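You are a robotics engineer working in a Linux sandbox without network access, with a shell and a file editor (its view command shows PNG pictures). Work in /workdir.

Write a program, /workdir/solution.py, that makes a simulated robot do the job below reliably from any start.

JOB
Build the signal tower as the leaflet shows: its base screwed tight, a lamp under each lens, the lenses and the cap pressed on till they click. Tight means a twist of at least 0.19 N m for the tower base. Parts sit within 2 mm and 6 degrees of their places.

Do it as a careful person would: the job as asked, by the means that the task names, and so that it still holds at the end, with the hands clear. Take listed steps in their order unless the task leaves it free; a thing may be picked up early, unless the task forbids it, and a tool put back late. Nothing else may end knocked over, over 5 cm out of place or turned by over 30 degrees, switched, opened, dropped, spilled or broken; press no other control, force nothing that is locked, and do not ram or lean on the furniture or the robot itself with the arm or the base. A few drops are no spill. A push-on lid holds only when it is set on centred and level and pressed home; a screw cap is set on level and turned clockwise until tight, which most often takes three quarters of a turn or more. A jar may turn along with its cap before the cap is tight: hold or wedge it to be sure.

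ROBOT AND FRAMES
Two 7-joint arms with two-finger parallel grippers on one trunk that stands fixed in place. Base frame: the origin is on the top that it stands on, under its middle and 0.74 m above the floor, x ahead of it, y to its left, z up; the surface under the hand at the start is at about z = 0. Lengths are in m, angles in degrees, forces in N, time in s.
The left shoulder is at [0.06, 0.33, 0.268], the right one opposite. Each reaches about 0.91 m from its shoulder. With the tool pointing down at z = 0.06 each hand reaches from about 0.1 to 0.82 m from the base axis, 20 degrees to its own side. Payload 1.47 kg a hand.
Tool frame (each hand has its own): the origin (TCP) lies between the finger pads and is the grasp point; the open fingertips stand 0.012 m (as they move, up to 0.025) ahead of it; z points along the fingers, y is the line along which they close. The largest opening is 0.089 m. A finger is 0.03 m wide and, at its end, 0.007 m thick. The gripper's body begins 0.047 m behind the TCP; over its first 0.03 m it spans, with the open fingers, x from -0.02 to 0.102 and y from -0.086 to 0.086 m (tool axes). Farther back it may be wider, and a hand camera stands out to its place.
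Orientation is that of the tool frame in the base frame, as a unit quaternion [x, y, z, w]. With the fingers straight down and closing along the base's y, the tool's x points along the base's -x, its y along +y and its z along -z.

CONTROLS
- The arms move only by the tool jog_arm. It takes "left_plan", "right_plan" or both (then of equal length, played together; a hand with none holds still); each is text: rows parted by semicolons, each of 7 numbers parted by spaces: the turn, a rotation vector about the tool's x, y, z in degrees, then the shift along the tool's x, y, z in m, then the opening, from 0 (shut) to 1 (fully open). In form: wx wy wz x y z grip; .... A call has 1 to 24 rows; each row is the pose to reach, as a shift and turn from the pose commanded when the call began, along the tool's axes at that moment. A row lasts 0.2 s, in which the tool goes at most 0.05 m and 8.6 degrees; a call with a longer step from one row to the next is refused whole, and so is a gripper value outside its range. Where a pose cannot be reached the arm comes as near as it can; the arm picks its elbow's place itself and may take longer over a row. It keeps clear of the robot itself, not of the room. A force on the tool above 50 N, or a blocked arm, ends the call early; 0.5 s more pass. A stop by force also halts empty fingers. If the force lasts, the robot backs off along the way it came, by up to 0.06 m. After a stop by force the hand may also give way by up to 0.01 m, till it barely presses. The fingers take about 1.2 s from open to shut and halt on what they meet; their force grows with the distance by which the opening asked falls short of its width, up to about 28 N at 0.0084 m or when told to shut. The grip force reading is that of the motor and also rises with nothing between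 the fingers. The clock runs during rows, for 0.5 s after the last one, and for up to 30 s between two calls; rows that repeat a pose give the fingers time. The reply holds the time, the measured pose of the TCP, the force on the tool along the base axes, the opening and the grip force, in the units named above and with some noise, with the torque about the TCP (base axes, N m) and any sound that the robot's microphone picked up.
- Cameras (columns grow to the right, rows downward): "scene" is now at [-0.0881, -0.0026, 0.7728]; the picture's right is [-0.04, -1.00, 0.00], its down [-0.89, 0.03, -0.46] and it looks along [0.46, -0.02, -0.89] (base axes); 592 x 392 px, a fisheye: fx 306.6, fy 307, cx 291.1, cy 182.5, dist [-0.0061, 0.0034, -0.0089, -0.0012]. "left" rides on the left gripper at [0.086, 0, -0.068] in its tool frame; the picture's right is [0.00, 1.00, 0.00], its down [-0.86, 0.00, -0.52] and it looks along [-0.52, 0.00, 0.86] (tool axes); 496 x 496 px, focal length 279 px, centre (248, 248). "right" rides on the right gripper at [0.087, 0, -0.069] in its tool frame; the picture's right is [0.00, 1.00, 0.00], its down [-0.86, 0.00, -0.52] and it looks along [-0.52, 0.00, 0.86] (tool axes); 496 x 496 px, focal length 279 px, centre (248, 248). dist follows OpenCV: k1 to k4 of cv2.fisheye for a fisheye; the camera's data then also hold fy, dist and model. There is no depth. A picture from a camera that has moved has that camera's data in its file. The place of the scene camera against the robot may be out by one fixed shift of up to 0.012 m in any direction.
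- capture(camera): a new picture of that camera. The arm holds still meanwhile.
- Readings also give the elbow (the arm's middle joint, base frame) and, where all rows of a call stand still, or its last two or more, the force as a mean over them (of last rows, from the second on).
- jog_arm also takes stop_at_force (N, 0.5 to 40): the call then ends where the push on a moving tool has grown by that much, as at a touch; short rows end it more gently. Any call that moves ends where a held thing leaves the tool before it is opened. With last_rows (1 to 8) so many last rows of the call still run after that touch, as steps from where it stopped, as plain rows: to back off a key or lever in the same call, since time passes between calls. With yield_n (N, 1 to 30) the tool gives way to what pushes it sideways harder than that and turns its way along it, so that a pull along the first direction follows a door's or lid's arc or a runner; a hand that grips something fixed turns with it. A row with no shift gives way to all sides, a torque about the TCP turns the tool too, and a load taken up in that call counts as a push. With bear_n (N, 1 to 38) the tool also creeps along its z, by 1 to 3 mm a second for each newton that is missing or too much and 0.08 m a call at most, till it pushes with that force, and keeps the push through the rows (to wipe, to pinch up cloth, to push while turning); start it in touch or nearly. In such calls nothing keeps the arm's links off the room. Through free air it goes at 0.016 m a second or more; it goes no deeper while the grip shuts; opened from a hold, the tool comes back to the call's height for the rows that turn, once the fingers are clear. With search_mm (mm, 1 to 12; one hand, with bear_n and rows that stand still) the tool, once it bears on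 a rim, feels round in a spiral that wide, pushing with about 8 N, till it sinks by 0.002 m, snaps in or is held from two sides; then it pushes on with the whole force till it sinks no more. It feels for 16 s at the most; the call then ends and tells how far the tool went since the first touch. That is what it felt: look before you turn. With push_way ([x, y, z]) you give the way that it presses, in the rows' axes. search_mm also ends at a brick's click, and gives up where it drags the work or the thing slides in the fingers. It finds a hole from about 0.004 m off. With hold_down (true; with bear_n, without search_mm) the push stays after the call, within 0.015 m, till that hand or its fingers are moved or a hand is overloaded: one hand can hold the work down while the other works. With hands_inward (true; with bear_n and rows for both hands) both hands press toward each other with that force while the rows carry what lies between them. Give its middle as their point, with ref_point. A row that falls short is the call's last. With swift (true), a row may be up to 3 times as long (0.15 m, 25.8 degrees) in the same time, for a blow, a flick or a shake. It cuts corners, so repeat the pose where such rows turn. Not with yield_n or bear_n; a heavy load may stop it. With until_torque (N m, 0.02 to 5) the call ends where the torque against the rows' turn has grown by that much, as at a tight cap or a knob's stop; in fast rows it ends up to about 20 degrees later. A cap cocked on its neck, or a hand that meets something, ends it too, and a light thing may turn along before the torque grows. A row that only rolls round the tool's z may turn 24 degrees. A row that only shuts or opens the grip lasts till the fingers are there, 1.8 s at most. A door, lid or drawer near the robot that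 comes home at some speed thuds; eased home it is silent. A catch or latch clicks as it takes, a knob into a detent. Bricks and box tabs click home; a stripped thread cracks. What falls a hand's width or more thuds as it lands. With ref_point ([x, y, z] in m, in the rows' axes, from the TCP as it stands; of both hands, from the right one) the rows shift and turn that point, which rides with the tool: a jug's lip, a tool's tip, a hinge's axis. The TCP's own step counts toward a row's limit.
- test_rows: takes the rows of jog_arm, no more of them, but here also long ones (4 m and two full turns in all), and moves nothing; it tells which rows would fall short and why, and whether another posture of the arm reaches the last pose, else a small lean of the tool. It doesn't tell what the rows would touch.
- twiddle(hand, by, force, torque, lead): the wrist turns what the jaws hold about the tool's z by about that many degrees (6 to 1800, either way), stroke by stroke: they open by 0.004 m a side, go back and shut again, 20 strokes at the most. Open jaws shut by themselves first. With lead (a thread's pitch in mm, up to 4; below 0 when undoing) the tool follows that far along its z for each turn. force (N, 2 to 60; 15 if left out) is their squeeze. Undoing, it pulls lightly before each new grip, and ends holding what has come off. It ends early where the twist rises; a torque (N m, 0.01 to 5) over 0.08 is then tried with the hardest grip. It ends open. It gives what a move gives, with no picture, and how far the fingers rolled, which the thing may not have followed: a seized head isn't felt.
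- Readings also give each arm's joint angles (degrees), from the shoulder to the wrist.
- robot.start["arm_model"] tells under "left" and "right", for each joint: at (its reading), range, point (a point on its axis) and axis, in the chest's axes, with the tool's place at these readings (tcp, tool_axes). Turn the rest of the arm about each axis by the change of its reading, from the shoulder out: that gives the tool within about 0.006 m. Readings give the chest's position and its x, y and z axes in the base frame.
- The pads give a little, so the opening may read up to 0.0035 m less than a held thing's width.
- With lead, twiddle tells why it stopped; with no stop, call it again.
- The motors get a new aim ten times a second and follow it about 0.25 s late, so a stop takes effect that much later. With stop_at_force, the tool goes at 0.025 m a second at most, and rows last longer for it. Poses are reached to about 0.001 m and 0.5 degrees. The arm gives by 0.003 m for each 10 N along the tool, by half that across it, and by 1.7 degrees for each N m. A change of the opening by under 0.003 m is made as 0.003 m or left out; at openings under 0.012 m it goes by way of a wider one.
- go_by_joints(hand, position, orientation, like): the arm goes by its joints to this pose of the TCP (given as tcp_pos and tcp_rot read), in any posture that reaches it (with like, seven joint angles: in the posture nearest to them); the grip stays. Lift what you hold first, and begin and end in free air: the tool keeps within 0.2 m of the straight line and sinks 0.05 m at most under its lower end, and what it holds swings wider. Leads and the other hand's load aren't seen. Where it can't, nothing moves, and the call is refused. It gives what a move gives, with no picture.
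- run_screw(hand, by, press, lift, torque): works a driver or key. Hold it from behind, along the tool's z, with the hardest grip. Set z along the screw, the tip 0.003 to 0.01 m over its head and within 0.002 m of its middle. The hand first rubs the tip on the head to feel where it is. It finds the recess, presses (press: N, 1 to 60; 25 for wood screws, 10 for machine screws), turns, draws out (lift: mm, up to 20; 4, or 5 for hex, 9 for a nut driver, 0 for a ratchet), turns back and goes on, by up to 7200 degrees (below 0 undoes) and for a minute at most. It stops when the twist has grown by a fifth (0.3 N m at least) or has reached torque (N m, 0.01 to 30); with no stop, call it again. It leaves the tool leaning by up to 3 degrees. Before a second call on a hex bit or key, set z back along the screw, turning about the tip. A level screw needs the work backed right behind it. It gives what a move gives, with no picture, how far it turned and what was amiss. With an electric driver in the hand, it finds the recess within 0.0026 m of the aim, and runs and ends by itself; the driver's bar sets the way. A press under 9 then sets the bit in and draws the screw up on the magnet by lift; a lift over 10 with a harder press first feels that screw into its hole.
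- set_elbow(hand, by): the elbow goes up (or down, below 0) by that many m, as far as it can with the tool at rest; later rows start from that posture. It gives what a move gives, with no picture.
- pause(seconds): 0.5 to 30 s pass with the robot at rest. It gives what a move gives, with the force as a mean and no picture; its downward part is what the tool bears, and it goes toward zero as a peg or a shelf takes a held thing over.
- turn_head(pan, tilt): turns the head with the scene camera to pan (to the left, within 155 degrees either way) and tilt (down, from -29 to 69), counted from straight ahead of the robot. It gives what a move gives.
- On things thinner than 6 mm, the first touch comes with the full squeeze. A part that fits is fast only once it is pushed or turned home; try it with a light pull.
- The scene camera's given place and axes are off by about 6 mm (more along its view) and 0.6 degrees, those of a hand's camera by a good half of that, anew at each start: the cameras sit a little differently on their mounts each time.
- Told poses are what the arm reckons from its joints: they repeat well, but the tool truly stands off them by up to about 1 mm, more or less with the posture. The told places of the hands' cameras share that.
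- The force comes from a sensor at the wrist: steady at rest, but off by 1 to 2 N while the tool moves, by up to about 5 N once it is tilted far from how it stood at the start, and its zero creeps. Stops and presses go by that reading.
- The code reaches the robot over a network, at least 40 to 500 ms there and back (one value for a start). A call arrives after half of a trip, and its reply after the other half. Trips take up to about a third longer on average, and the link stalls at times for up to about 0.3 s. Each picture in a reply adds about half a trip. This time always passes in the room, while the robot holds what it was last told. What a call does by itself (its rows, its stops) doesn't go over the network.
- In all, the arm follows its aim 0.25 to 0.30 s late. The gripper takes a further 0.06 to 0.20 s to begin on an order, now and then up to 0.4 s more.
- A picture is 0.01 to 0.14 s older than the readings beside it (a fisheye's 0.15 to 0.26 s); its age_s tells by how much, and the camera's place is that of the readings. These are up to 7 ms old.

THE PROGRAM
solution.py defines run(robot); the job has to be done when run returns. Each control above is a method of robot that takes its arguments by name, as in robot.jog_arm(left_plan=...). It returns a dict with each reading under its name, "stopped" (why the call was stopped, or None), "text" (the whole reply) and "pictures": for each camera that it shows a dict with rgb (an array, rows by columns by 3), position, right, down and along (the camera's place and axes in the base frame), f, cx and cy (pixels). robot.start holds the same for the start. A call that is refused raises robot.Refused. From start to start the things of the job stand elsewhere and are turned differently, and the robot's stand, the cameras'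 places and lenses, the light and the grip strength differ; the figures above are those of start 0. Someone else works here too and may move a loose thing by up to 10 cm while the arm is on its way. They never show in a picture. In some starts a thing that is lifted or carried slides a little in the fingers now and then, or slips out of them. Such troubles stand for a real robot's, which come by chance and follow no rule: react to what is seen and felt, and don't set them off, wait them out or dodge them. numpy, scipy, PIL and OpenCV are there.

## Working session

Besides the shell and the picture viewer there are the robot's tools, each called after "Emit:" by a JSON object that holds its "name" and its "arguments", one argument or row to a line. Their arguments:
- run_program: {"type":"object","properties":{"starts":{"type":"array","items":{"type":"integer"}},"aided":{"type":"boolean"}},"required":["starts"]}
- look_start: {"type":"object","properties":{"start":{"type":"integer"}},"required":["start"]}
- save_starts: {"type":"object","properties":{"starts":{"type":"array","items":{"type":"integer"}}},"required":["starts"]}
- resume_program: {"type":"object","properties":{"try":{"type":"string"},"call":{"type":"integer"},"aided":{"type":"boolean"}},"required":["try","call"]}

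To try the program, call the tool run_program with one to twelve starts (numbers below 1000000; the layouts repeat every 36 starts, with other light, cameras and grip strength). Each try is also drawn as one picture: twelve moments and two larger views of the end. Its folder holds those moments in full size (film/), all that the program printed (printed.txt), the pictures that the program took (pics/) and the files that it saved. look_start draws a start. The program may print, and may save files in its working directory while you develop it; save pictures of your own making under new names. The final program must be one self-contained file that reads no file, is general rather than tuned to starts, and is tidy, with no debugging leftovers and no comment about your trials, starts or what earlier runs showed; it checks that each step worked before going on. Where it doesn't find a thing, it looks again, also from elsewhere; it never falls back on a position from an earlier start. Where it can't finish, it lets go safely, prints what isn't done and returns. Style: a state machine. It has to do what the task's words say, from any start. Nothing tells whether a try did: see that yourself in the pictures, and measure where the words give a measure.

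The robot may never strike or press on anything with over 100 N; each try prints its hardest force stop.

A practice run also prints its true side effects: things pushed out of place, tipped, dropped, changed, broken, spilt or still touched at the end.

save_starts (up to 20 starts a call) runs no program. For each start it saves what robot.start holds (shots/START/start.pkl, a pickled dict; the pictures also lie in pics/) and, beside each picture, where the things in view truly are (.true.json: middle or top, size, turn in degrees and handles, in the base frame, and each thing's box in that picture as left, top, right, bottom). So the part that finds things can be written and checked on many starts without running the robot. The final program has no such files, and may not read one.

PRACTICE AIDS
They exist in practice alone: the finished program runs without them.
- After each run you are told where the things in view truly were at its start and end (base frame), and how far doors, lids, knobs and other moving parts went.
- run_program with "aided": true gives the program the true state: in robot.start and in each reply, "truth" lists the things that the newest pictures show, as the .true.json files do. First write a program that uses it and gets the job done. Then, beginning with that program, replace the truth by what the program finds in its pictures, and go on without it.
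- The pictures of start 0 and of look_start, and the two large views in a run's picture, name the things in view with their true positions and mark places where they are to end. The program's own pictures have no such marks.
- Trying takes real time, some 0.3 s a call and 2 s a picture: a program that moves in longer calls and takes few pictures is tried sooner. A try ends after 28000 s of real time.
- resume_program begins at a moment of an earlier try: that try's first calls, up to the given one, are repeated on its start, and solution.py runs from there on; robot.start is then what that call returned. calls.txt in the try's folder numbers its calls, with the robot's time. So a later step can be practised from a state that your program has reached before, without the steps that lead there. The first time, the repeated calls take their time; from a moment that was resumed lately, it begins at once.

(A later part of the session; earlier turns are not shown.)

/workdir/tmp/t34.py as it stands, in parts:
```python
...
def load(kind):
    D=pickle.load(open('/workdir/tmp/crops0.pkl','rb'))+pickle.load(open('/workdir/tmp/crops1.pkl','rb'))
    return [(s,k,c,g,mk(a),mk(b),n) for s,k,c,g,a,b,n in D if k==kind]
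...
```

Emit:
{"name": "run_program", "arguments": {
  "starts": [152,176,177,178,179,180,181,182,183,184,185,186]
}}

```text
start 152: the program ran to its end; ended at 885 s after 425 calls; force stops 0; side effects: none; picture: runs/081_start152/film.png
truly, at the start (base frame, m): weighted tower foot middle [0.192, 0.092, 0.017], turned 124.0 degrees; plug-in lamp middle [0.327, 0.303, 0.02], turned 143.0 degrees; plug-in lamp middle [0.247, 0.274, 0.02], turned -30.0 degrees; plug-in lamp middle [0.303, 0.349, 0.02], turned 96.0 degrees; plug-in lamp middle [0.329, 0.413, 0.016], turned 42.0 degrees; green lens middle [0.332, -0.161, 0.026], turned 90.0 degrees; blue lens middle [0.415, -0.175, 0.022], turned -99.0 degrees; orange lens middle [0.332, -0.079, 0.026], turned 90.0 degrees; red lens middle [0.256, -0.127, 0.026], turned -103.0 degrees; tower cap middle [0.384, 0.342, 0.014], turned 86.0 degrees; signal tower leaflet middle [0.569, 0.079, 0.133], turned -91.0 degrees; box of crimp lugs middle [0.738, 0.085, 0.2], turned -91.0 degrees; orange work t-shirt middle [0.272, 0.619, 0.04], its own corners (two of the hem, then the upper outer ends) [[0.151, 0.622, 0.002], [0.282, 0.631, 0.002], [0.175, 0.506, 0.009], [0.187, 0.683, 0.001]], the middle of its top edge [0.388, 0.593, 0.005], 14% lying open; box of crimp lugs middle [0.738, 0.517, 0.16], turned -91.0 degrees; box of terminals middle [0.748, -0.069, 0.215], turned -90.0 degrees; box of wood screws middle [0.733, 0.644, 0.23], turned -91.0 degrees
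truly, at the end (base frame, m): weighted tower foot middle [0.192, 0.092, 0.017], turned 124.0 degrees; tower base middle [0.192, 0.092, 0.04], turned -110.0 degrees; green lens middle [0.192, 0.092, 0.076], turned -150.0 degrees; blue lens middle [0.193, 0.092, 0.115], turned -7.0 degrees; orange lens middle [0.193, 0.092, 0.153], turned 119.0 degrees; red lens middle [0.193, 0.092, 0.191], turned -88.0 degrees; tower cap middle [0.193, 0.092, 0.217], turned -30.0 degrees; lamp tray middle [0.321, 0.3, 0.007], turned -90.0 degrees; orange work t-shirt middle [0.272, 0.619, 0.04], its own corners (two of the hem, then the upper outer ends) [[0.151, 0.622, 0.002], [0.282, 0.631, 0.002], [0.175, 0.506, 0.009], [0.187, 0.683, 0.001]], the middle of its top edge [0.388, 0.593, 0.005], 14% lying open; lens tray middle [0.291, -0.12, 0.006], turned -90.0 degrees
The tower is built: the base took 0.29 N m, and the lenses and the cap clicked.

start 176: the program ran to its end; ended at 1489 s after 699 calls; force stops 0; side effects: none; picture: runs/081_start176/film.png
truly, at the start (base frame, m): weighted tower foot middle [0.336, -0.003, 0.017], turned 135.0 degrees; plug-in lamp middle [0.35, 0.329, 0.009], turned -22.0 degrees; plug-in lamp middle [0.272, 0.148, 0.02], turned 16.0 degrees; plug-in lamp middle [0.418, 0.27, 0.02], turned 26.0 degrees; plug-in lamp middle [0.291, 0.191, 0.02], turned -172.0 degrees; tower base middle [0.278, 0.252, 0.024], turned -59.0 degrees; green lens middle [0.332, -0.261, 0.026], turned 90.0 degrees; blue lens middle [0.25, -0.179, 0.026], turned 90.0 degrees; orange lens middle [0.332, -0.179, 0.026], turned 90.0 degrees; red lens middle [0.41, -0.243, 0.022], turned 25.0 degrees; tower cap middle [0.366, 0.236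, 0.014], turned 90.0 degrees; signal tower leaflet middle [0.561, 0.008, 0.133], turned -91.0 degrees; box of terminals middle [0.748, -0.169, 0.215], turned -90.0 degrees; box of crimp lugs middle [0.738, -0.015, 0.2], turned -91.0 degrees; lamp tray middle [0.321, 0.2, 0.007], turned -90.0 degrees; lens tray middle [0.291, -0.22, 0.006], turned -90.0 degrees
truly, at the end (base frame, m): weighted tower foot middle [0.336, -0.003, 0.017], turned 135.0 degrees; tower base middle [0.336, -0.003, 0.04], turned -91.0 degrees; green lens middle [0.336, -0.003, 0.076], turned 91.0 degrees; blue lens middle [0.336, -0.003, 0.114], turned 100.0 degrees; orange lens middle [0.336, -0.003, 0.152], turned 102.0 degrees; red lens middle [0.336, -0.003, 0.191], turned 25.0 degrees; tower cap middle [0.336, -0.003, 0.217], turned 110.0 degrees; orange work t-shirt middle [0.273, 0.519, 0.04], its own corners (two of the hem, then the upper outer ends) [[0.151, 0.522, 0.002], [0.282, 0.531, 0.002], [0.175, 0.406, 0.009], [0.187, 0.583, 0.001]], the middle of its top edge [0.388, 0.493, 0.005], 14% lying open; lens tray middle [0.291, -0.22, 0.006], turned -90.0 degrees; lamp tray middle [0.321, 0.2, 0.007], turned -90.0 degrees
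Trouble after 0 parts, in CARRY: the base slipped out.
Trouble after 0 parts, in GRIP: the left arm fell short.
Trouble after 0 parts, in GRIP: the fingers missed the base, or caught something with it.
Trouble after 0 parts, in GRIP: the fingers missed the base, or caught something with it.
Trouble after 0 parts, in GRIP: the fingers missed the base, or caught something with it.
Trouble after 0 parts, in GRIP: the right arm fell short.
The tower is built: the base took 0.31 N m, and the lenses and the cap clicked.

start 177: the program ran to its end; ended at 799 s after 409 calls; force stops 0; side effects: none; picture: runs/081_start177/film.png
truly, at the start (base frame, m): weighted tower foot middle [0.231, -0.004, 0.017], turned 118.0 degrees; plug-in lamp middle [0.253, 0.185, 0.02], turned 53.0 degrees; plug-in lamp middle [0.334, 0.309, 0.016], turned 59.0 degrees; plug-in lamp middle [0.208, 0.19, 0.02], turned 157.0 degrees; plug-in lamp middle [0.317, 0.24, 0.02], turned 89.0 degrees; tower base middle [0.266, 0.236, 0.024], turned 90.0 degrees; green lens middle [0.33, -0.251, 0.026], turned 103.0 degrees; blue lens middle [0.25, -0.179, 0.026], turned 90.0 degrees; orange lens middle [0.332, -0.179, 0.026], turned 90.0 degrees; red lens middle [0.25, -0.261, 0.026], turned 90.0 degrees; tower cap middle [0.417, 0.233, 0.014], turned 175.0 degrees; signal tower leaflet middle [0.561, -0.01, 0.133], turned -90.0 degrees; box of terminals middle [0.748, -0.169, 0.215], turned -90.0 degrees; box of crimp lugs middle [0.738, -0.015, 0.2], turned -91.0 degrees; lamp tray middle [0.321, 0.2, 0.007], turned -90.0 degrees; lens tray middle [0.291, -0.22, 0.006], turned -90.0 degrees
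truly, at the end (base frame, m): weighted tower foot middle [0.231, -0.004, 0.017], turned 117.0 degrees; tower base middle [0.231, -0.004, 0.04], turned 27.0 degrees; green lens middle [0.231, -0.004, 0.076], turned 102.0 degrees; blue lens middle [0.231, -0.004, 0.114], turned 90.0 degrees; orange lens middle [0.231, -0.004, 0.152], turned 102.0 degrees; red lens middle [0.231, -0.004, 0.191], turned 114.0 degrees; tower cap middle [0.231, -0.004, 0.217], turned -133.0 degrees; orange work t-shirt middle [0.273, 0.519, 0.04], its own corners (two of the hem, then the upper outer ends) [[0.151, 0.522, 0.002], [0.282, 0.531, 0.002], [0.175, 0.406, 0.009], [0.187, 0.583, 0.001]], the middle of its top edge [0.388, 0.493, 0.005], 14% lying open; lens tray middle [0.291, -0.22, 0.006], turned -90.0 degrees; lamp tray middle [0.321, 0.2, 0.007], turned -90.0 degrees
The tower is built: the base took 0.32 N m, and the lenses and the cap clicked.

start 178: the program ran to its end; ended at 821 s after 430 calls; force stops 0; side effects: none; picture: runs/081_start178/film.png
truly, at the start (base frame, m): weighted tower foot middle [0.236, 0.093, 0.017], turned 94.0 degrees; plug-in lamp middle [0.305, 0.329, 0.02], turned 24.0 degrees; plug-in lamp middle [0.293, 0.258, 0.02], turned -90.0 degrees; plug-in lamp middle [0.431, 0.392, 0.016], turned -163.0 degrees; plug-in lamp middle [0.332, 0.247, 0.02], turned 69.0 degrees; tower base middle [0.246, 0.324, 0.024], turned 78.0 degrees; green lens middle [0.332, -0.161, 0.026], turned 90.0 degrees; blue lens middle [0.25, -0.079, 0.026], turned 90.0 degrees; orange lens middle [0.319, -0.071, 0.026], turned 173.0 degrees; red lens middle [0.25, -0.161, 0.026], turned 90.0 degrees; tower cap middle [0.366, 0.336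, 0.014], turned 90.0 degrees; signal tower leaflet middle [0.564, 0.076, 0.133], turned -91.0 degrees; box of terminals middle [0.748, -0.069, 0.215], turned -90.0 degrees; lamp tray middle [0.321, 0.3, 0.007], turned -90.0 degrees; box of crimp lugs middle [0.738, 0.085, 0.2], turned -91.0 degrees; lens tray middle [0.291, -0.12, 0.006], turned -90.0 degrees
truly, at the end (base frame, m): weighted tower foot middle [0.236, 0.094, 0.017], turned 94.0 degrees; tower base middle [0.236, 0.094, 0.04], turned 74.0 degrees; green lens middle [0.236, 0.094, 0.076], turned 131.0 degrees; blue lens middle [0.236, 0.094, 0.114], turned 109.0 degrees; orange lens middle [0.236, 0.094, 0.152], turned 168.0 degrees; red lens middle [0.236, 0.094, 0.191], turned 149.0 degrees; tower cap middle [0.236, 0.094, 0.217], turned -20.0 degrees; lamp tray middle [0.321, 0.301, 0.007], turned -90.0 degrees; orange work t-shirt middle [0.272, 0.619, 0.04], its own corners (two of the hem, then the upper outer ends) [[0.151, 0.622, 0.002], [0.282, 0.631, 0.002], [0.175, 0.506, 0.009], [0.187, 0.683, 0.001]], the middle of its top edge [0.388, 0.593, 0.005], 14% lying open; lens tray middle [0.291, -0.12, 0.006], turned -90.0 degrees
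The tower is built: the base took 0.32 N m, and the lenses and the cap clicked.

start 179: the program ran to its end; ended at 930 s after 459 calls; force stops 0; side effects: none; picture: runs/081_start179/film.png
truly, at the start (base frame, m): weighted tower foot middle [0.223, -0.013, 0.017], turned -178.0 degrees; plug-in lamp middle [0.369, 0.164, 0.02], turned 110.0 degrees; plug-in lamp middle [0.273, 0.159, 0.02], turned -59.0 degrees; plug-in lamp middle [0.408, 0.329, 0.009], turned -169.0 degrees; plug-in lamp middle [0.405, 0.158, 0.02], turned -90.0 degrees; tower base middle [0.149, 0.21, 0.02], turned -62.0 degrees; green lens middle [0.408, -0.225, 0.022], turned -70.0 degrees; blue lens middle [0.334, -0.249, 0.026], turned -13.0 degrees; orange lens middle [0.332, -0.179, 0.026], turned 90.0 degrees; red lens middle [0.25, -0.261, 0.026], turned 90.0 degrees; tower cap middle [0.325, 0.225, 0.014], turned 14.0 degrees; lamp tray middle [0.321, 0.2, 0.007], turned -90.0 degrees; signal tower leaflet middle [0.561, -0.01, 0.133], turned -90.0 degrees; box of wood screws middle [0.733, 0.126, 0.17], turned -91.0 degrees; box of terminals middle [0.748, 0.265, 0.165], turned -89.0 degrees; lens tray middle [0.291, -0.22, 0.006], turned -90.0 degrees
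truly, at the end (base frame, m): weighted tower foot middle [0.223, -0.013, 0.017], turned -178.0 degrees; tower base middle [0.223, -0.013, 0.04], turned -102.0 degrees; green lens middle [0.223, -0.013, 0.076], turned -30.0 degrees; blue lens middle [0.223, -0.013, 0.114], turned -14.0 degrees; orange lens middle [0.223, -0.013, 0.152], turned 100.0 degrees; red lens middle [0.223, -0.013, 0.191], turned 151.0 degrees; tower cap middle [0.223, -0.013, 0.217], turned -7.0 degrees; orange work t-shirt middle [0.273, 0.519, 0.04], its own corners (two of the hem, then the upper outer ends) [[0.151, 0.522, 0.002], [0.282, 0.531, 0.002], [0.175, 0.406, 0.009], [0.187, 0.583, 0.001]], the middle of its top edge [0.388, 0.493, 0.005], 14% lying open; lens tray middle [0.291, -0.22, 0.006], turned -90.0 degrees; lamp tray middle [0.32, 0.2, 0.007], turned -90.0 degrees
The tower is built: the base took 0.32 N m, and the lenses and the cap clicked.

start 180: the program ran to its end; ended at 805 s after 409 calls; force stops 0; side effects: none; picture: runs/081_start180/film.png
truly, at the start (base frame, m): weighted tower foot middle [0.337, -0.044, 0.017], turned -162.0 degrees; plug-in lamp middle [0.237, 0.108, 0.02], turned -90.0 degrees; plug-in lamp middle [0.279, 0.094, 0.02], turned -110.0 degrees; plug-in lamp middle [0.421, 0.224, 0.02], turned 151.0 degrees; plug-in lamp middle [0.293, 0.216, 0.02], turned 57.0 degrees; tower base middle [0.233, 0.191, 0.024], turned -155.0 degrees; green lens middle [0.414, -0.286, 0.022], turned 57.0 degrees; blue lens middle [0.25, -0.229, 0.026], turned 90.0 degrees; orange lens middle [0.321, -0.251, 0.026], turned 10.0 degrees; red lens middle [0.25, -0.311, 0.026], turned 90.0 degrees; tower cap middle [0.344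, 0.105, 0.016], turned -103.0 degrees; signal tower leaflet middle [0.564, -0.045, 0.133], turned -90.0 degrees; lamp tray middle [0.321, 0.15, 0.007], turned -90.0 degrees; lens tray middle [0.291, -0.27, 0.006], turned -90.0 degrees; box of wood screws middle [0.733, 0.076, 0.17], turned -91.0 degrees; box of terminals middle [0.748, 0.215, 0.165], turned -89.0 degrees
truly, at the end (base frame, m): weighted tower foot middle [0.336, -0.043, 0.017], turned -162.0 degrees; tower base middle [0.336, -0.043, 0.04], turned 148.0 degrees; green lens middle [0.336, -0.043, 0.076], turned 117.0 degrees; blue lens middle [0.336, -0.043, 0.114], turned 172.0 degrees; orange lens middle [0.336, -0.043, 0.152], turned 17.0 degrees; red lens middle [0.336, -0.043, 0.191], turned 99.0 degrees; tower cap middle [0.336, -0.043, 0.217], turned -93.0 degrees; orange work t-shirt middle [0.273, 0.469, 0.04], its own corners (two of the hem, then the upper outer ends) [[0.151, 0.472, 0.002], [0.282, 0.481, 0.002], [0.175, 0.356, 0.009], [0.187, 0.533, 0.001]], the middle of its top edge [0.388, 0.443, 0.005], 14% lying open; lens tray middle [0.291, -0.27, 0.006], turned -90.0 degrees; lamp tray middle [0.321, 0.151, 0.007], turned -90.0 degrees
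The tower is built: the base took 0.34 N m, and the lenses and the cap clicked.

start 181: the program ran to its end; ended at 893 s after 419 calls; force stops 0; side effects: none; picture: runs/081_start181/film.png
truly, at the start (base frame, m): weighted tower foot middle [0.222, -0.068, 0.017], turned 62.0 degrees; plug-in lamp middle [0.208, 0.115, 0.02], turned -90.0 degrees; plug-in lamp middle [0.293, 0.108, 0.02], turned -90.0 degrees; plug-in lamp middle [0.349, 0.108, 0.02], turned -90.0 degrees; plug-in lamp middle [0.405, 0.108, 0.02], turned -90.0 degrees; tower base middle [0.242, 0.175, 0.024], turned 7.0 degrees; green lens middle [0.332, -0.311, 0.026], turned 90.0 degrees; blue lens middle [0.25, -0.229, 0.026], turned 90.0 degrees; orange lens middle [0.431, -0.339, 0.022], turned -156.0 degrees; red lens middle [0.25, -0.311, 0.026], turned 90.0 degrees; tower cap middle [0.423, 0.265, 0.01], turned -104.0 degrees; signal tower leaflet middle [0.561, -0.06, 0.133], turned -90.0 degrees; lamp tray middle [0.321, 0.15, 0.007], turned -90.0 degrees; lens tray middle [0.291, -0.27, 0.006], turned -90.0 degrees; box of wood screws middle [0.733, 0.076, 0.17], turned -91.0 degrees; box of terminals middle [0.748, 0.215, 0.165], turned -89.0 degrees
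truly, at the end (base frame, m): weighted tower foot middle [0.222, -0.068, 0.017], turned 62.0 degrees; tower base middle [0.222, -0.068, 0.04], turned 11.0 degrees; green lens middle [0.222, -0.068, 0.076], turned 130.0 degrees; blue lens middle [0.222, -0.068, 0.114], turned 80.0 degrees; orange lens middle [0.222, -0.068, 0.152], turned -105.0 degrees; red lens middle [0.222, -0.068, 0.191], turned 108.0 degrees; tower cap middle [0.222, -0.068, 0.217], turned -104.0 degrees; orange work t-shirt middle [0.273, 0.469, 0.04], its own corners (two of the hem, then the upper outer ends) [[0.151, 0.472, 0.002], [0.282, 0.481, 0.002], [0.175, 0.356, 0.009], [0.187, 0.533, 0.001]], the middle of its top edge [0.388, 0.443, 0.005], 14% lying open; lens tray middle [0.291, -0.27, 0.006], turned -90.0 degrees; lamp tray middle [0.32, 0.151, 0.007], turned -90.0 degrees
The tower is built: the base took 0.35 N m, and the lenses and the cap clicked.

start 182: the program ran to its end; ended at 987 s after 437 calls; force stops 0; side effects: none; picture: runs/081_start182/film.png
truly, at the start (base frame, m): weighted tower foot middle [0.317, 0.037, 0.017], turned 64.0 degrees; plug-in lamp middle [0.322, 0.384, 0.009], turned -10.0 degrees; plug-in lamp middle [0.254, 0.198, 0.02], turned -149.0 degrees; plug-in lamp middle [0.372, 0.362, 0.016], turned 43.0 degrees; plug-in lamp middle [0.405, 0.208, 0.02], turned -90.0 degrees; tower base middle [0.254, 0.265, 0.024], turned -101.0 degrees; green lens middle [0.344, -0.201, 0.026], turned 107.0 degrees; blue lens middle [0.428, -0.234, 0.022], turned 136.0 degrees; orange lens middle [0.256, -0.217, 0.026], turned -4.0 degrees; red lens middle [0.248, -0.123, 0.026], turned 111.0 degrees; tower cap middle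 [0.387, 0.294, 0.014], turned -159.0 degrees; signal tower leaflet middle [0.56, 0.074, 0.133], turned -90.0 degrees; lamp tray middle [0.321, 0.25, 0.007], turned -90.0 degrees; lens tray middle [0.291, -0.17, 0.006], turned -90.0 degrees; box of wood screws middle [0.733, 0.176, 0.17], turned -91.0 degrees; box of terminals middle [0.748, 0.315, 0.165], turned -89.0 degrees
truly, at the end (base frame, m): weighted tower foot middle [0.317, 0.038, 0.017], turned 64.0 degrees; tower base middle [0.317, 0.038, 0.04], turned -94.0 degrees; green lens middle [0.317, 0.038, 0.076], turned 119.0 degrees; blue lens middle [0.317, 0.038, 0.114], turned 177.0 degrees; orange lens middle [0.317, 0.038, 0.152], turned -5.0 degrees; red lens middle [0.317, 0.038, 0.191], turned 111.0 degrees; tower cap middle [0.317, 0.038, 0.217], turned -137.0 degrees; orange work t-shirt middle [0.273, 0.569, 0.04], its own corners (two of the hem, then the upper outer ends) [[0.151, 0.572, 0.002], [0.282, 0.581, 0.002], [0.175, 0.456, 0.009], [0.188, 0.633, 0.001]], the middle of its top edge [0.388, 0.543, 0.005], 14% lying open; lamp tray middle [0.321, 0.25, 0.007], turned -90.0 degrees; lens tray middle [0.291, -0.17, 0.006], turned -90.0 degrees
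The tower is built: the base took 0.33 N m, and the lenses and the cap clicked.

start 183: the program ran to its end; ended at 836 s after 401 calls; force stops 0; side effects: none; picture: runs/081_start183/film.png
truly, at the start (base frame, m): weighted tower foot middle [0.25, -0.013, 0.017], turned -98.0 degrees; plug-in lamp middle [0.383, 0.198, 0.02], turned -52.0 degrees; plug-in lamp middle [0.385, 0.243, 0.02], turned -101.0 degrees; plug-in lamp middle [0.26, 0.18, 0.02], turned 47.0 degrees; plug-in lamp middle [0.377, 0.296, 0.016], turned 133.0 degrees; tower base middle [0.266, 0.236, 0.024], turned 90.0 degrees; green lens middle [0.429, -0.251, 0.022], turned 86.0 degrees; blue lens middle [0.25, -0.179, 0.026], turned 90.0 degrees; orange lens middle [0.343, -0.265, 0.026], turned 163.0 degrees; red lens middle [0.25, -0.261, 0.026], turned 90.0 degrees; tower cap middle [0.306, 0.311, 0.01], turned 174.0 degrees; signal tower leaflet middle [0.569, -0.074, 0.133], turned -90.0 degrees; box of crimp lugs middle [0.738, -0.015, 0.2], turned -91.0 degrees; box of terminals middle [0.748, -0.169, 0.215], turned -90.0 degrees; lamp tray middle [0.321, 0.2, 0.007], turned -90.0 degrees; lens tray middle [0.291, -0.22, 0.006], turned -90.0 degrees
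truly, at the end (base frame, m): weighted tower foot middle [0.25, -0.013, 0.017], turned -98.0 degrees; tower base middle [0.25, -0.013, 0.04], turned 98.0 degrees; green lens middle [0.25, -0.013, 0.076], turned 90.0 degrees; blue lens middle [0.25, -0.013, 0.114], turned 91.0 degrees; orange lens middle [0.25, -0.013, 0.152], turned -167.0 degrees; red lens middle [0.25, -0.013, 0.191], turned 100.0 degrees; tower cap middle [0.25, -0.013, 0.217], turned -178.0 degrees; orange work t-shirt middle [0.273, 0.519, 0.04], its own corners (two of the hem, then the upper outer ends) [[0.151, 0.522, 0.002], [0.282, 0.531, 0.002], [0.175, 0.406, 0.009], [0.188, 0.583, 0.001]], the middle of its top edge [0.388, 0.493, 0.005], 14% lying open; lens tray middle [0.291, -0.22, 0.006], turned -90.0 degrees; lamp tray middle [0.321, 0.2, 0.007], turned -90.0 degrees
The tower is built: the base took 0.32 N m, and the lenses and the cap clicked.

start 184: the program ran to its end; ended at 989 s after 447 calls; force stops 0; side effects: none; picture: runs/081_start184/film.png
truly, at the start (base frame, m): weighted tower foot middle [0.217, 0.001, 0.017], turned 51.0 degrees; plug-in lamp middle [0.369, 0.177, 0.02], turned 76.0 degrees; plug-in lamp middle [0.206, 0.147, 0.02], turned -12.0 degrees; plug-in lamp middle [0.353, 0.313, 0.016], turned 146.0 degrees; plug-in lamp middle [0.413, 0.334, 0.009], turned -1.0 degrees; tower base middle [0.166, 0.235, 0.02], turned 0.0 degrees; green lens middle [0.332, -0.261, 0.026], turned 90.0 degrees; blue lens middle [0.25, -0.179, 0.026], turned 90.0 degrees; orange lens middle [0.332, -0.179, 0.026], turned 90.0 degrees; red lens middle [0.25, -0.261, 0.026], turned 90.0 degrees; tower cap middle [0.408, 0.235, 0.014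], turned 175.0 degrees; signal tower leaflet middle [0.558, 0.02, 0.133], turned -90.0 degrees; lamp tray middle [0.321, 0.2, 0.007], turned -90.0 degrees; lens tray middle [0.291, -0.22, 0.006], turned -90.0 degrees; box of crimp lugs middle [0.738, -0.015, 0.2], turned -91.0 degrees; box of terminals middle [0.748, 0.265, 0.165], turned -89.0 degrees
truly, at the end (base frame, m): weighted tower foot middle [0.217, 0.001, 0.017], turned 51.0 degrees; tower base middle [0.217, 0.001, 0.04], turned -27.0 degrees; green lens middle [0.217, 0.001, 0.076], turned -180.0 degrees; blue lens middle [0.217, 0.001, 0.114], turned 89.0 degrees; orange lens middle [0.217, 0.001, 0.152], turned 100.0 degrees; red lens middle [0.217, 0.001, 0.191], turned 115.0 degrees; tower cap middle [0.217, 0.001, 0.217], turned 124.0 degrees; orange work t-shirt middle [0.273, 0.519, 0.04], its own corners (two of the hem, then the upper outer ends) [[0.151, 0.522, 0.002], [0.282, 0.531, 0.002], [0.175, 0.406, 0.009], [0.188, 0.583, 0.001]], the middle of its top edge [0.388, 0.493, 0.005], 14% lying open; lens tray middle [0.291, -0.22, 0.006], turned -90.0 degrees; lamp tray middle [0.321, 0.2, 0.007], turned -90.0 degrees
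The tower is built: the base took 0.33 N m, and the lenses and the cap clicked.

start 185: the program ran to its end; ended at 780 s after 412 calls; force stops 0; side effects: none; picture: runs/081_start185/film.png
truly, at the start (base frame, m): weighted tower foot middle [0.343, -0.016, 0.017], turned 141.0 degrees; plug-in lamp middle [0.209, 0.161, 0.02], turned 123.0 degrees; plug-in lamp middle [0.364, 0.227, 0.02], turned -35.0 degrees; plug-in lamp middle [0.426, 0.261, 0.02], turned 178.0 degrees; plug-in lamp middle [0.405, 0.158, 0.02], turned -90.0 degrees; tower base middle [0.238, 0.249, 0.024], turned -65.0 degrees; green lens middle [0.332, -0.261, 0.026], turned 90.0 degrees; blue lens middle [0.243, -0.196, 0.026], turned 0.0 degrees; orange lens middle [0.483, -0.274, 0.022], turned 103.0 degrees; red lens middle [0.235, -0.267, 0.026], turned -26.0 degrees; tower cap middle [0.405, 0.311, 0.01], turned 96.0 degrees; signal tower leaflet middle [0.57, 0.011, 0.133], turned -90.0 degrees; box of terminals middle [0.748, -0.169, 0.215], turned -90.0 degrees; lamp tray middle [0.321, 0.2, 0.007], turned -90.0 degrees; box of terminals middle [0.748, -0.167, 0.165], turned -91.0 degrees; lens tray middle [0.291, -0.22, 0.006], turned -90.0 degrees
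truly, at the end (base frame, m): weighted tower foot middle [0.343, -0.016, 0.017], turned 141.0 degrees; tower base middle [0.343, -0.016, 0.04], turned -70.0 degrees; green lens middle [0.343, -0.016, 0.076], turned 108.0 degrees; blue lens middle [0.343, -0.016, 0.114], turned -22.0 degrees; orange lens middle [0.343, -0.016, 0.152], turned 133.0 degrees; red lens middle [0.343, -0.016, 0.191], turned 5.0 degrees; tower cap middle [0.343, -0.016, 0.217], turned 115.0 degrees; orange work t-shirt middle [0.273, 0.519, 0.04], its own corners (two of the hem, then the upper outer ends) [[0.151, 0.522, 0.002], [0.282, 0.531, 0.002], [0.175, 0.406, 0.009], [0.187, 0.583, 0.001]], the middle of its top edge [0.388, 0.493, 0.005], 14% lying open; lens tray middle [0.29, -0.22, 0.006], turned -90.0 degrees; lamp tray middle [0.32, 0.2, 0.007], turned -90.0 degrees
The tower is built: the base took 0.34 N m, and the lenses and the cap clicked.

start 186: the program ran to its end; ended at 853 s after 410 calls; force stops 0; side effects: none; picture: runs/081_start186/film.png
truly, at the start (base frame, m): weighted tower foot middle [0.215, 0.008, 0.017], turned 79.0 degrees; plug-in lamp middle [0.232, 0.204, 0.02], turned 89.0 degrees; plug-in lamp middle [0.319, 0.17, 0.02], turned 115.0 degrees; plug-in lamp middle [0.36, 0.309, 0.016], turned -82.0 degrees; plug-in lamp middle [0.343, 0.232, 0.02], turned -123.0 degrees; tower base middle [0.268, 0.257, 0.024], turned -109.0 degrees; green lens middle [0.415, -0.221, 0.022], turned -160.0 degrees; blue lens middle [0.25, -0.179, 0.026], turned 90.0 degrees; orange lens middle [0.332, -0.179, 0.026], turned 90.0 degrees; red lens middle [0.291, -0.254, 0.026], turned -29.0 degrees; tower cap middle [0.399,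 0.251, 0.014], turned 91.0 degrees; signal tower leaflet middle [0.564, 0.002, 0.133], turned -91.0 degrees; lamp tray middle [0.321, 0.2, 0.007], turned -90.0 degrees; box of terminals middle [0.748, -0.169, 0.215], turned -90.0 degrees; box of crimp lugs middle [0.738, -0.015, 0.2], turned -91.0 degrees; lens tray middle [0.291, -0.22, 0.006], turned -90.0 degrees
truly, at the end (base frame, m): weighted tower foot middle [0.215, 0.008, 0.017], turned 79.0 degrees; tower base middle [0.215, 0.008, 0.04], turned -172.0 degrees; green lens middle [0.215, 0.008, 0.076], turned -82.0 degrees; blue lens middle [0.215, 0.008, 0.114], turned 167.0 degrees; orange lens middle [0.215, 0.008, 0.152], turned 105.0 degrees; red lens middle [0.215, 0.008, 0.191], turned -29.0 degrees; tower cap middle [0.215, 0.008, 0.217], turned 103.0 degrees; orange work t-shirt middle [0.273, 0.519, 0.04], its own corners (two of the hem, then the upper outer ends) [[0.151, 0.522, 0.002], [0.282, 0.531, 0.002], [0.175, 0.406, 0.009], [0.188, 0.583, 0.001]], the middle of its top edge [0.388, 0.493, 0.005], 14% lying open; lens tray middle [0.291, -0.22, 0.006], turned -90.0 degrees; lamp tray middle [0.321, 0.2, 0.007], turned -90.0 degrees
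The tower is built: the base took 0.32 N m, and the lenses and the cap clicked.
```

```bash
cd /workdir; python3 tmp/t47.py 081 "[[0.192,0.092],[0.336,-0.003],[0.231,-0.004],[0.236,0.094],[0.223,-0.013],[0.336,-0.043],[0.222,-0.068],[0.317,0.038],[0.25,-0.013],[0.217,0.001],[0.343,-0.016],[0.215,0.008]]" && cp tmp/a.png tmp/lamps081.png; python3 - <<'E'
import glob
from PIL import Image, ImageDraw
fs=[f for f in sorted(glob.glob('/workdir/runs/081_start176/pics/*.png')) if 55<=int(f.split('/')[-1][:3])<=440]
print(len(fs))
L=[l.split() for l in open('/workdir/runs/081_start176/calls.txt')]
print([ (l[0],l[1]) for l in L if l[-1]=='twiddle'])
S=140; n=11
W=Image.new('RGB',(n*S,(len(fs)+n-1)//n*S))
for k,f in enumerate(fs):
    im=Image.open(f).convert('RGB').resize((S,S),Image.LANCZOS); ImageDraw.Draw(im).text((2,2),f.split('/')[-1][:5],fill=(0,0,255)); W.paste(im,(k%n*S,k//n*S))
W.save('/workdir/tmp/b.png'); print(W.size)
E
```

```text
79
[('322', '814.6'), ('324', '833.7')]
(1540, 1120)
```

View /workdir/tmp/lamps081.png

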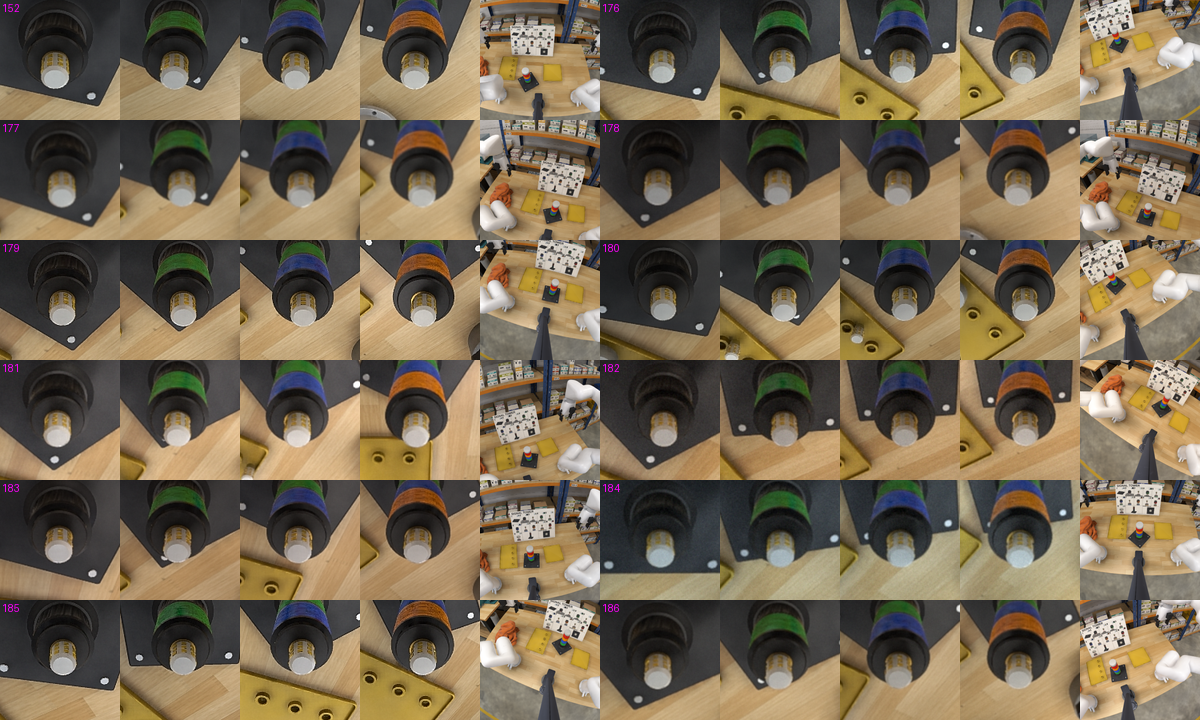

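View /workdir/tmp/b.png

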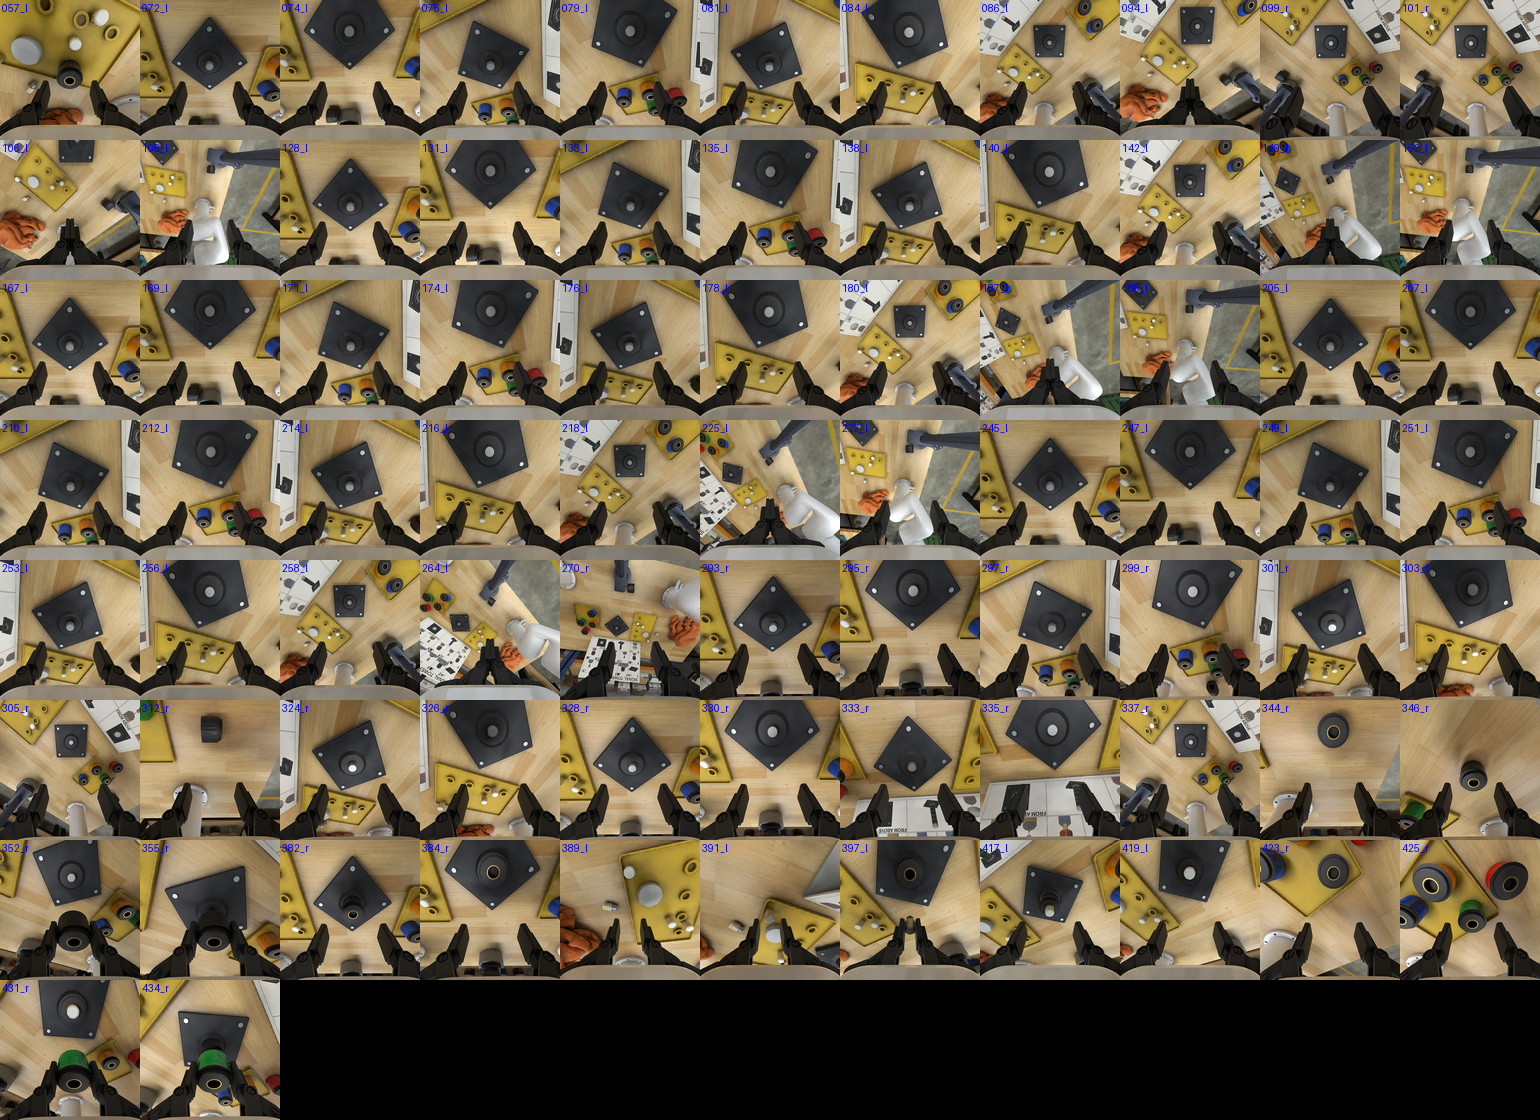

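```bash
cd /workdir && python3 - <<'E'
import json
from PIL import Image, ImageDraw
r='/workdir/runs/081_start176/pics/'
names=['086_left','094_left','106_left','108_left','152_left','227_left','270_right','305_right']
W=Image.new('RGB',(4*400,2*400))
for k,n in enumerate(names):
    c=json.load(open(r+n+'.json')); print(n,c['position'],c['along'])
    im=Image.open(r+n+'.png').convert('RGB').resize((400,400),Image.LANCZOS); ImageDraw.Draw(im).text((2,2),n,fill=(0,0,255)); W.paste(im,(k%4*400,k//4*400))
W.save('/workdir/tmp/b.png')
E
```

```text
086_left [0.3507, -0.0206, 0.3858] [-0.2792, 0.2772, -0.9193]
094_left [0.3286, 0.0448, 0.3857] [-0.2771, 0.2804, -0.9191]
106_left [0.2665, 0.1021, 0.3845] [-0.2829, 0.284, -0.9161]
108_left [0.0556, 0.0326, 0.5501] [-0.0923, 0.5093, -0.8556]
152_left [0.0467, 0.033, 0.5509] [-0.0883, 0.5087, -0.8564]
227_left [0.0554, 0.0262, 0.5509] [-0.0895, 0.5114, -0.8546]
270_right [0.024, 0.0487, 0.5511] [0.5098, 0.0918, -0.8554]
305_right [0.3547, 0.0147, 0.3862] [-0.2807, -0.2751, -0.9196]
```

View /workdir/tmp/b.png

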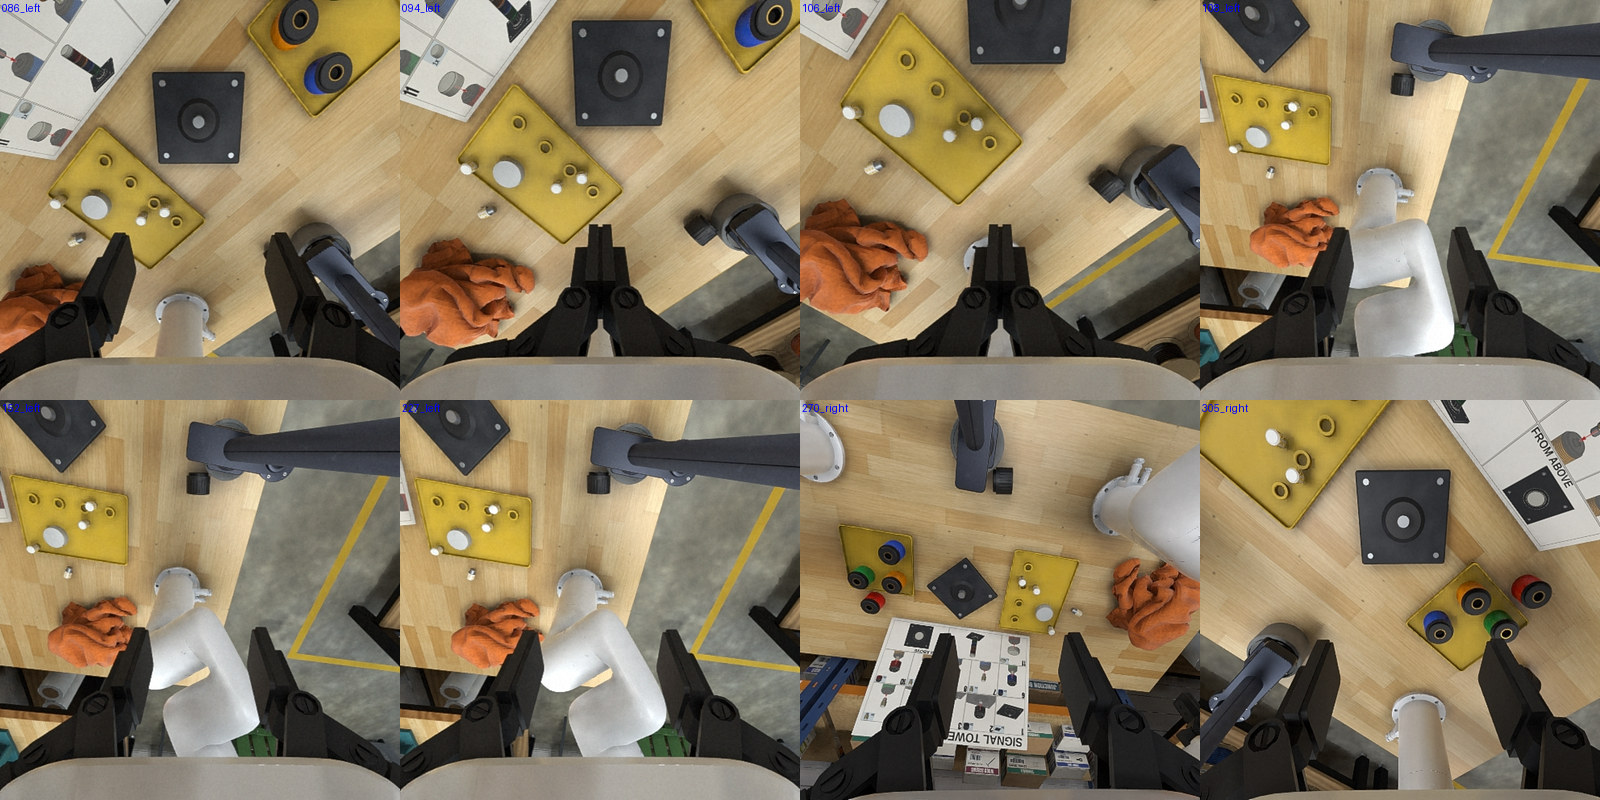

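View /workdir/runs/081_start176/film.png

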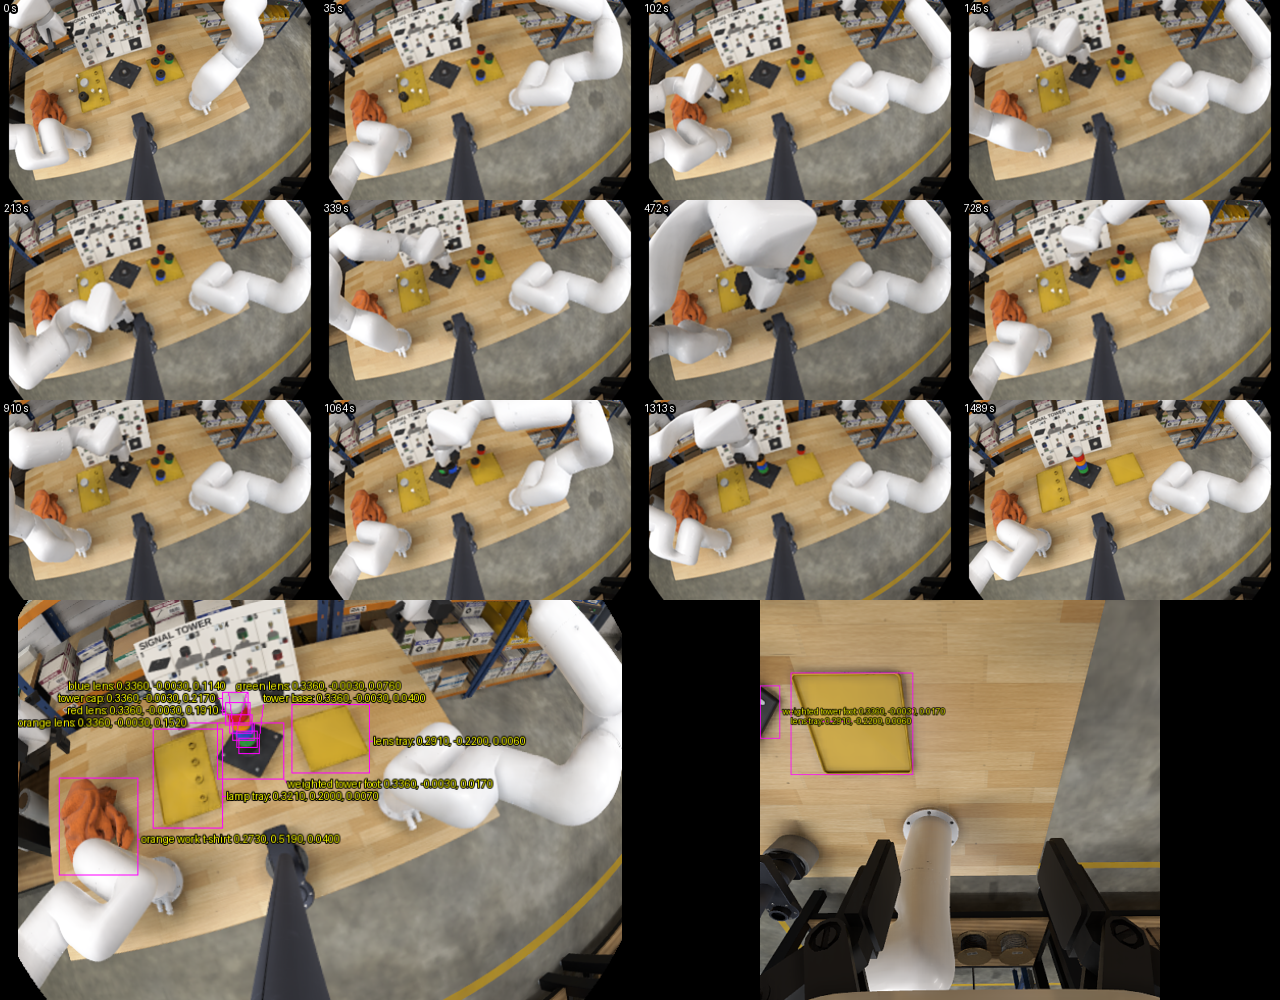

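```bash
cd /workdir && cmp solution.py runs/081_start186/solution.py && echo "same as the tested file"; python3 tmp/lint.py | tail -4; grep -n -i -E "\bopen\(|pickle|json|truth|aided|imwrite|\.save\(|todo|debug|trial|earlier run" solution.py; grep -n "print(" solution.py; sed -n 1,22p solution.py
```

```text
same as the tested file
long: []
no doc: ['State', '__init__', '__init__', '__init__', '__init__']
undefined: set()
1841
366:        values = least_squares(lambda trial: misfit(view, figure(trial), edge), values, loss="cauchy",
746:def footprint(points):
783:        if self.foot and lookup(footprint(self.foot.plate(wider=0.006)), point):
811:        self.fixed_heights[footprint(column((0, 0), TRUNK_RADIUS, 0))] = 0.8
813:            self.fixed_heights[footprint(column(pedestal, PEDESTAL_RADIUS, 0))] = 0.35
845:        under = footprint(self.leaflet)
883:            under = footprint(outline)
886:            under = footprint(without.outline())
1335:            print(f"Not done: {', '.join(left)} ({self.trouble or 'it was tried again and again'}).")
1337:            print("Not done: all parts are on the tower, but not all of them were heard to click.")
1339:            print(f"The tower is built: the base took {self.twist:.2f} N m, and the lenses and the cap clicked.")
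1816:        print(f"Trouble after {len(self.room.tower)} parts, in {self.failed_in.name}: {self.trouble}.")
"""Builds the signal tower: the base, four times a lamp and a lens, then the cap.

The class Job at the end is the state machine. It surveys the table with the hand cameras
and calibrates them on the foot's bolts. Then each part goes through

    CHOOSE > APPROACH > GRIP > CARRY > SEAT > SCREW or PRESS > INSPECT

and counts as built only once INSPECT has measured it in its place. SEARCH looks for a part
that is missing, SET_DOWN stands a fallen one up, CLEAR takes off what sits amiss, MEND presses
on a lens that has come loose, and RECOVER frees the hand after any trouble.

Lengths are in m, angles in degrees, forces in N; places are in the robot's base frame.
"""
from dataclasses import astuple, dataclass, field, replace
from enum import Enum, auto
from itertools import permutations, product

import cv2
import numpy as np
from scipy import ndimage
from scipy.optimize import least_squares
from scipy.spatial.transform import Rotation
```

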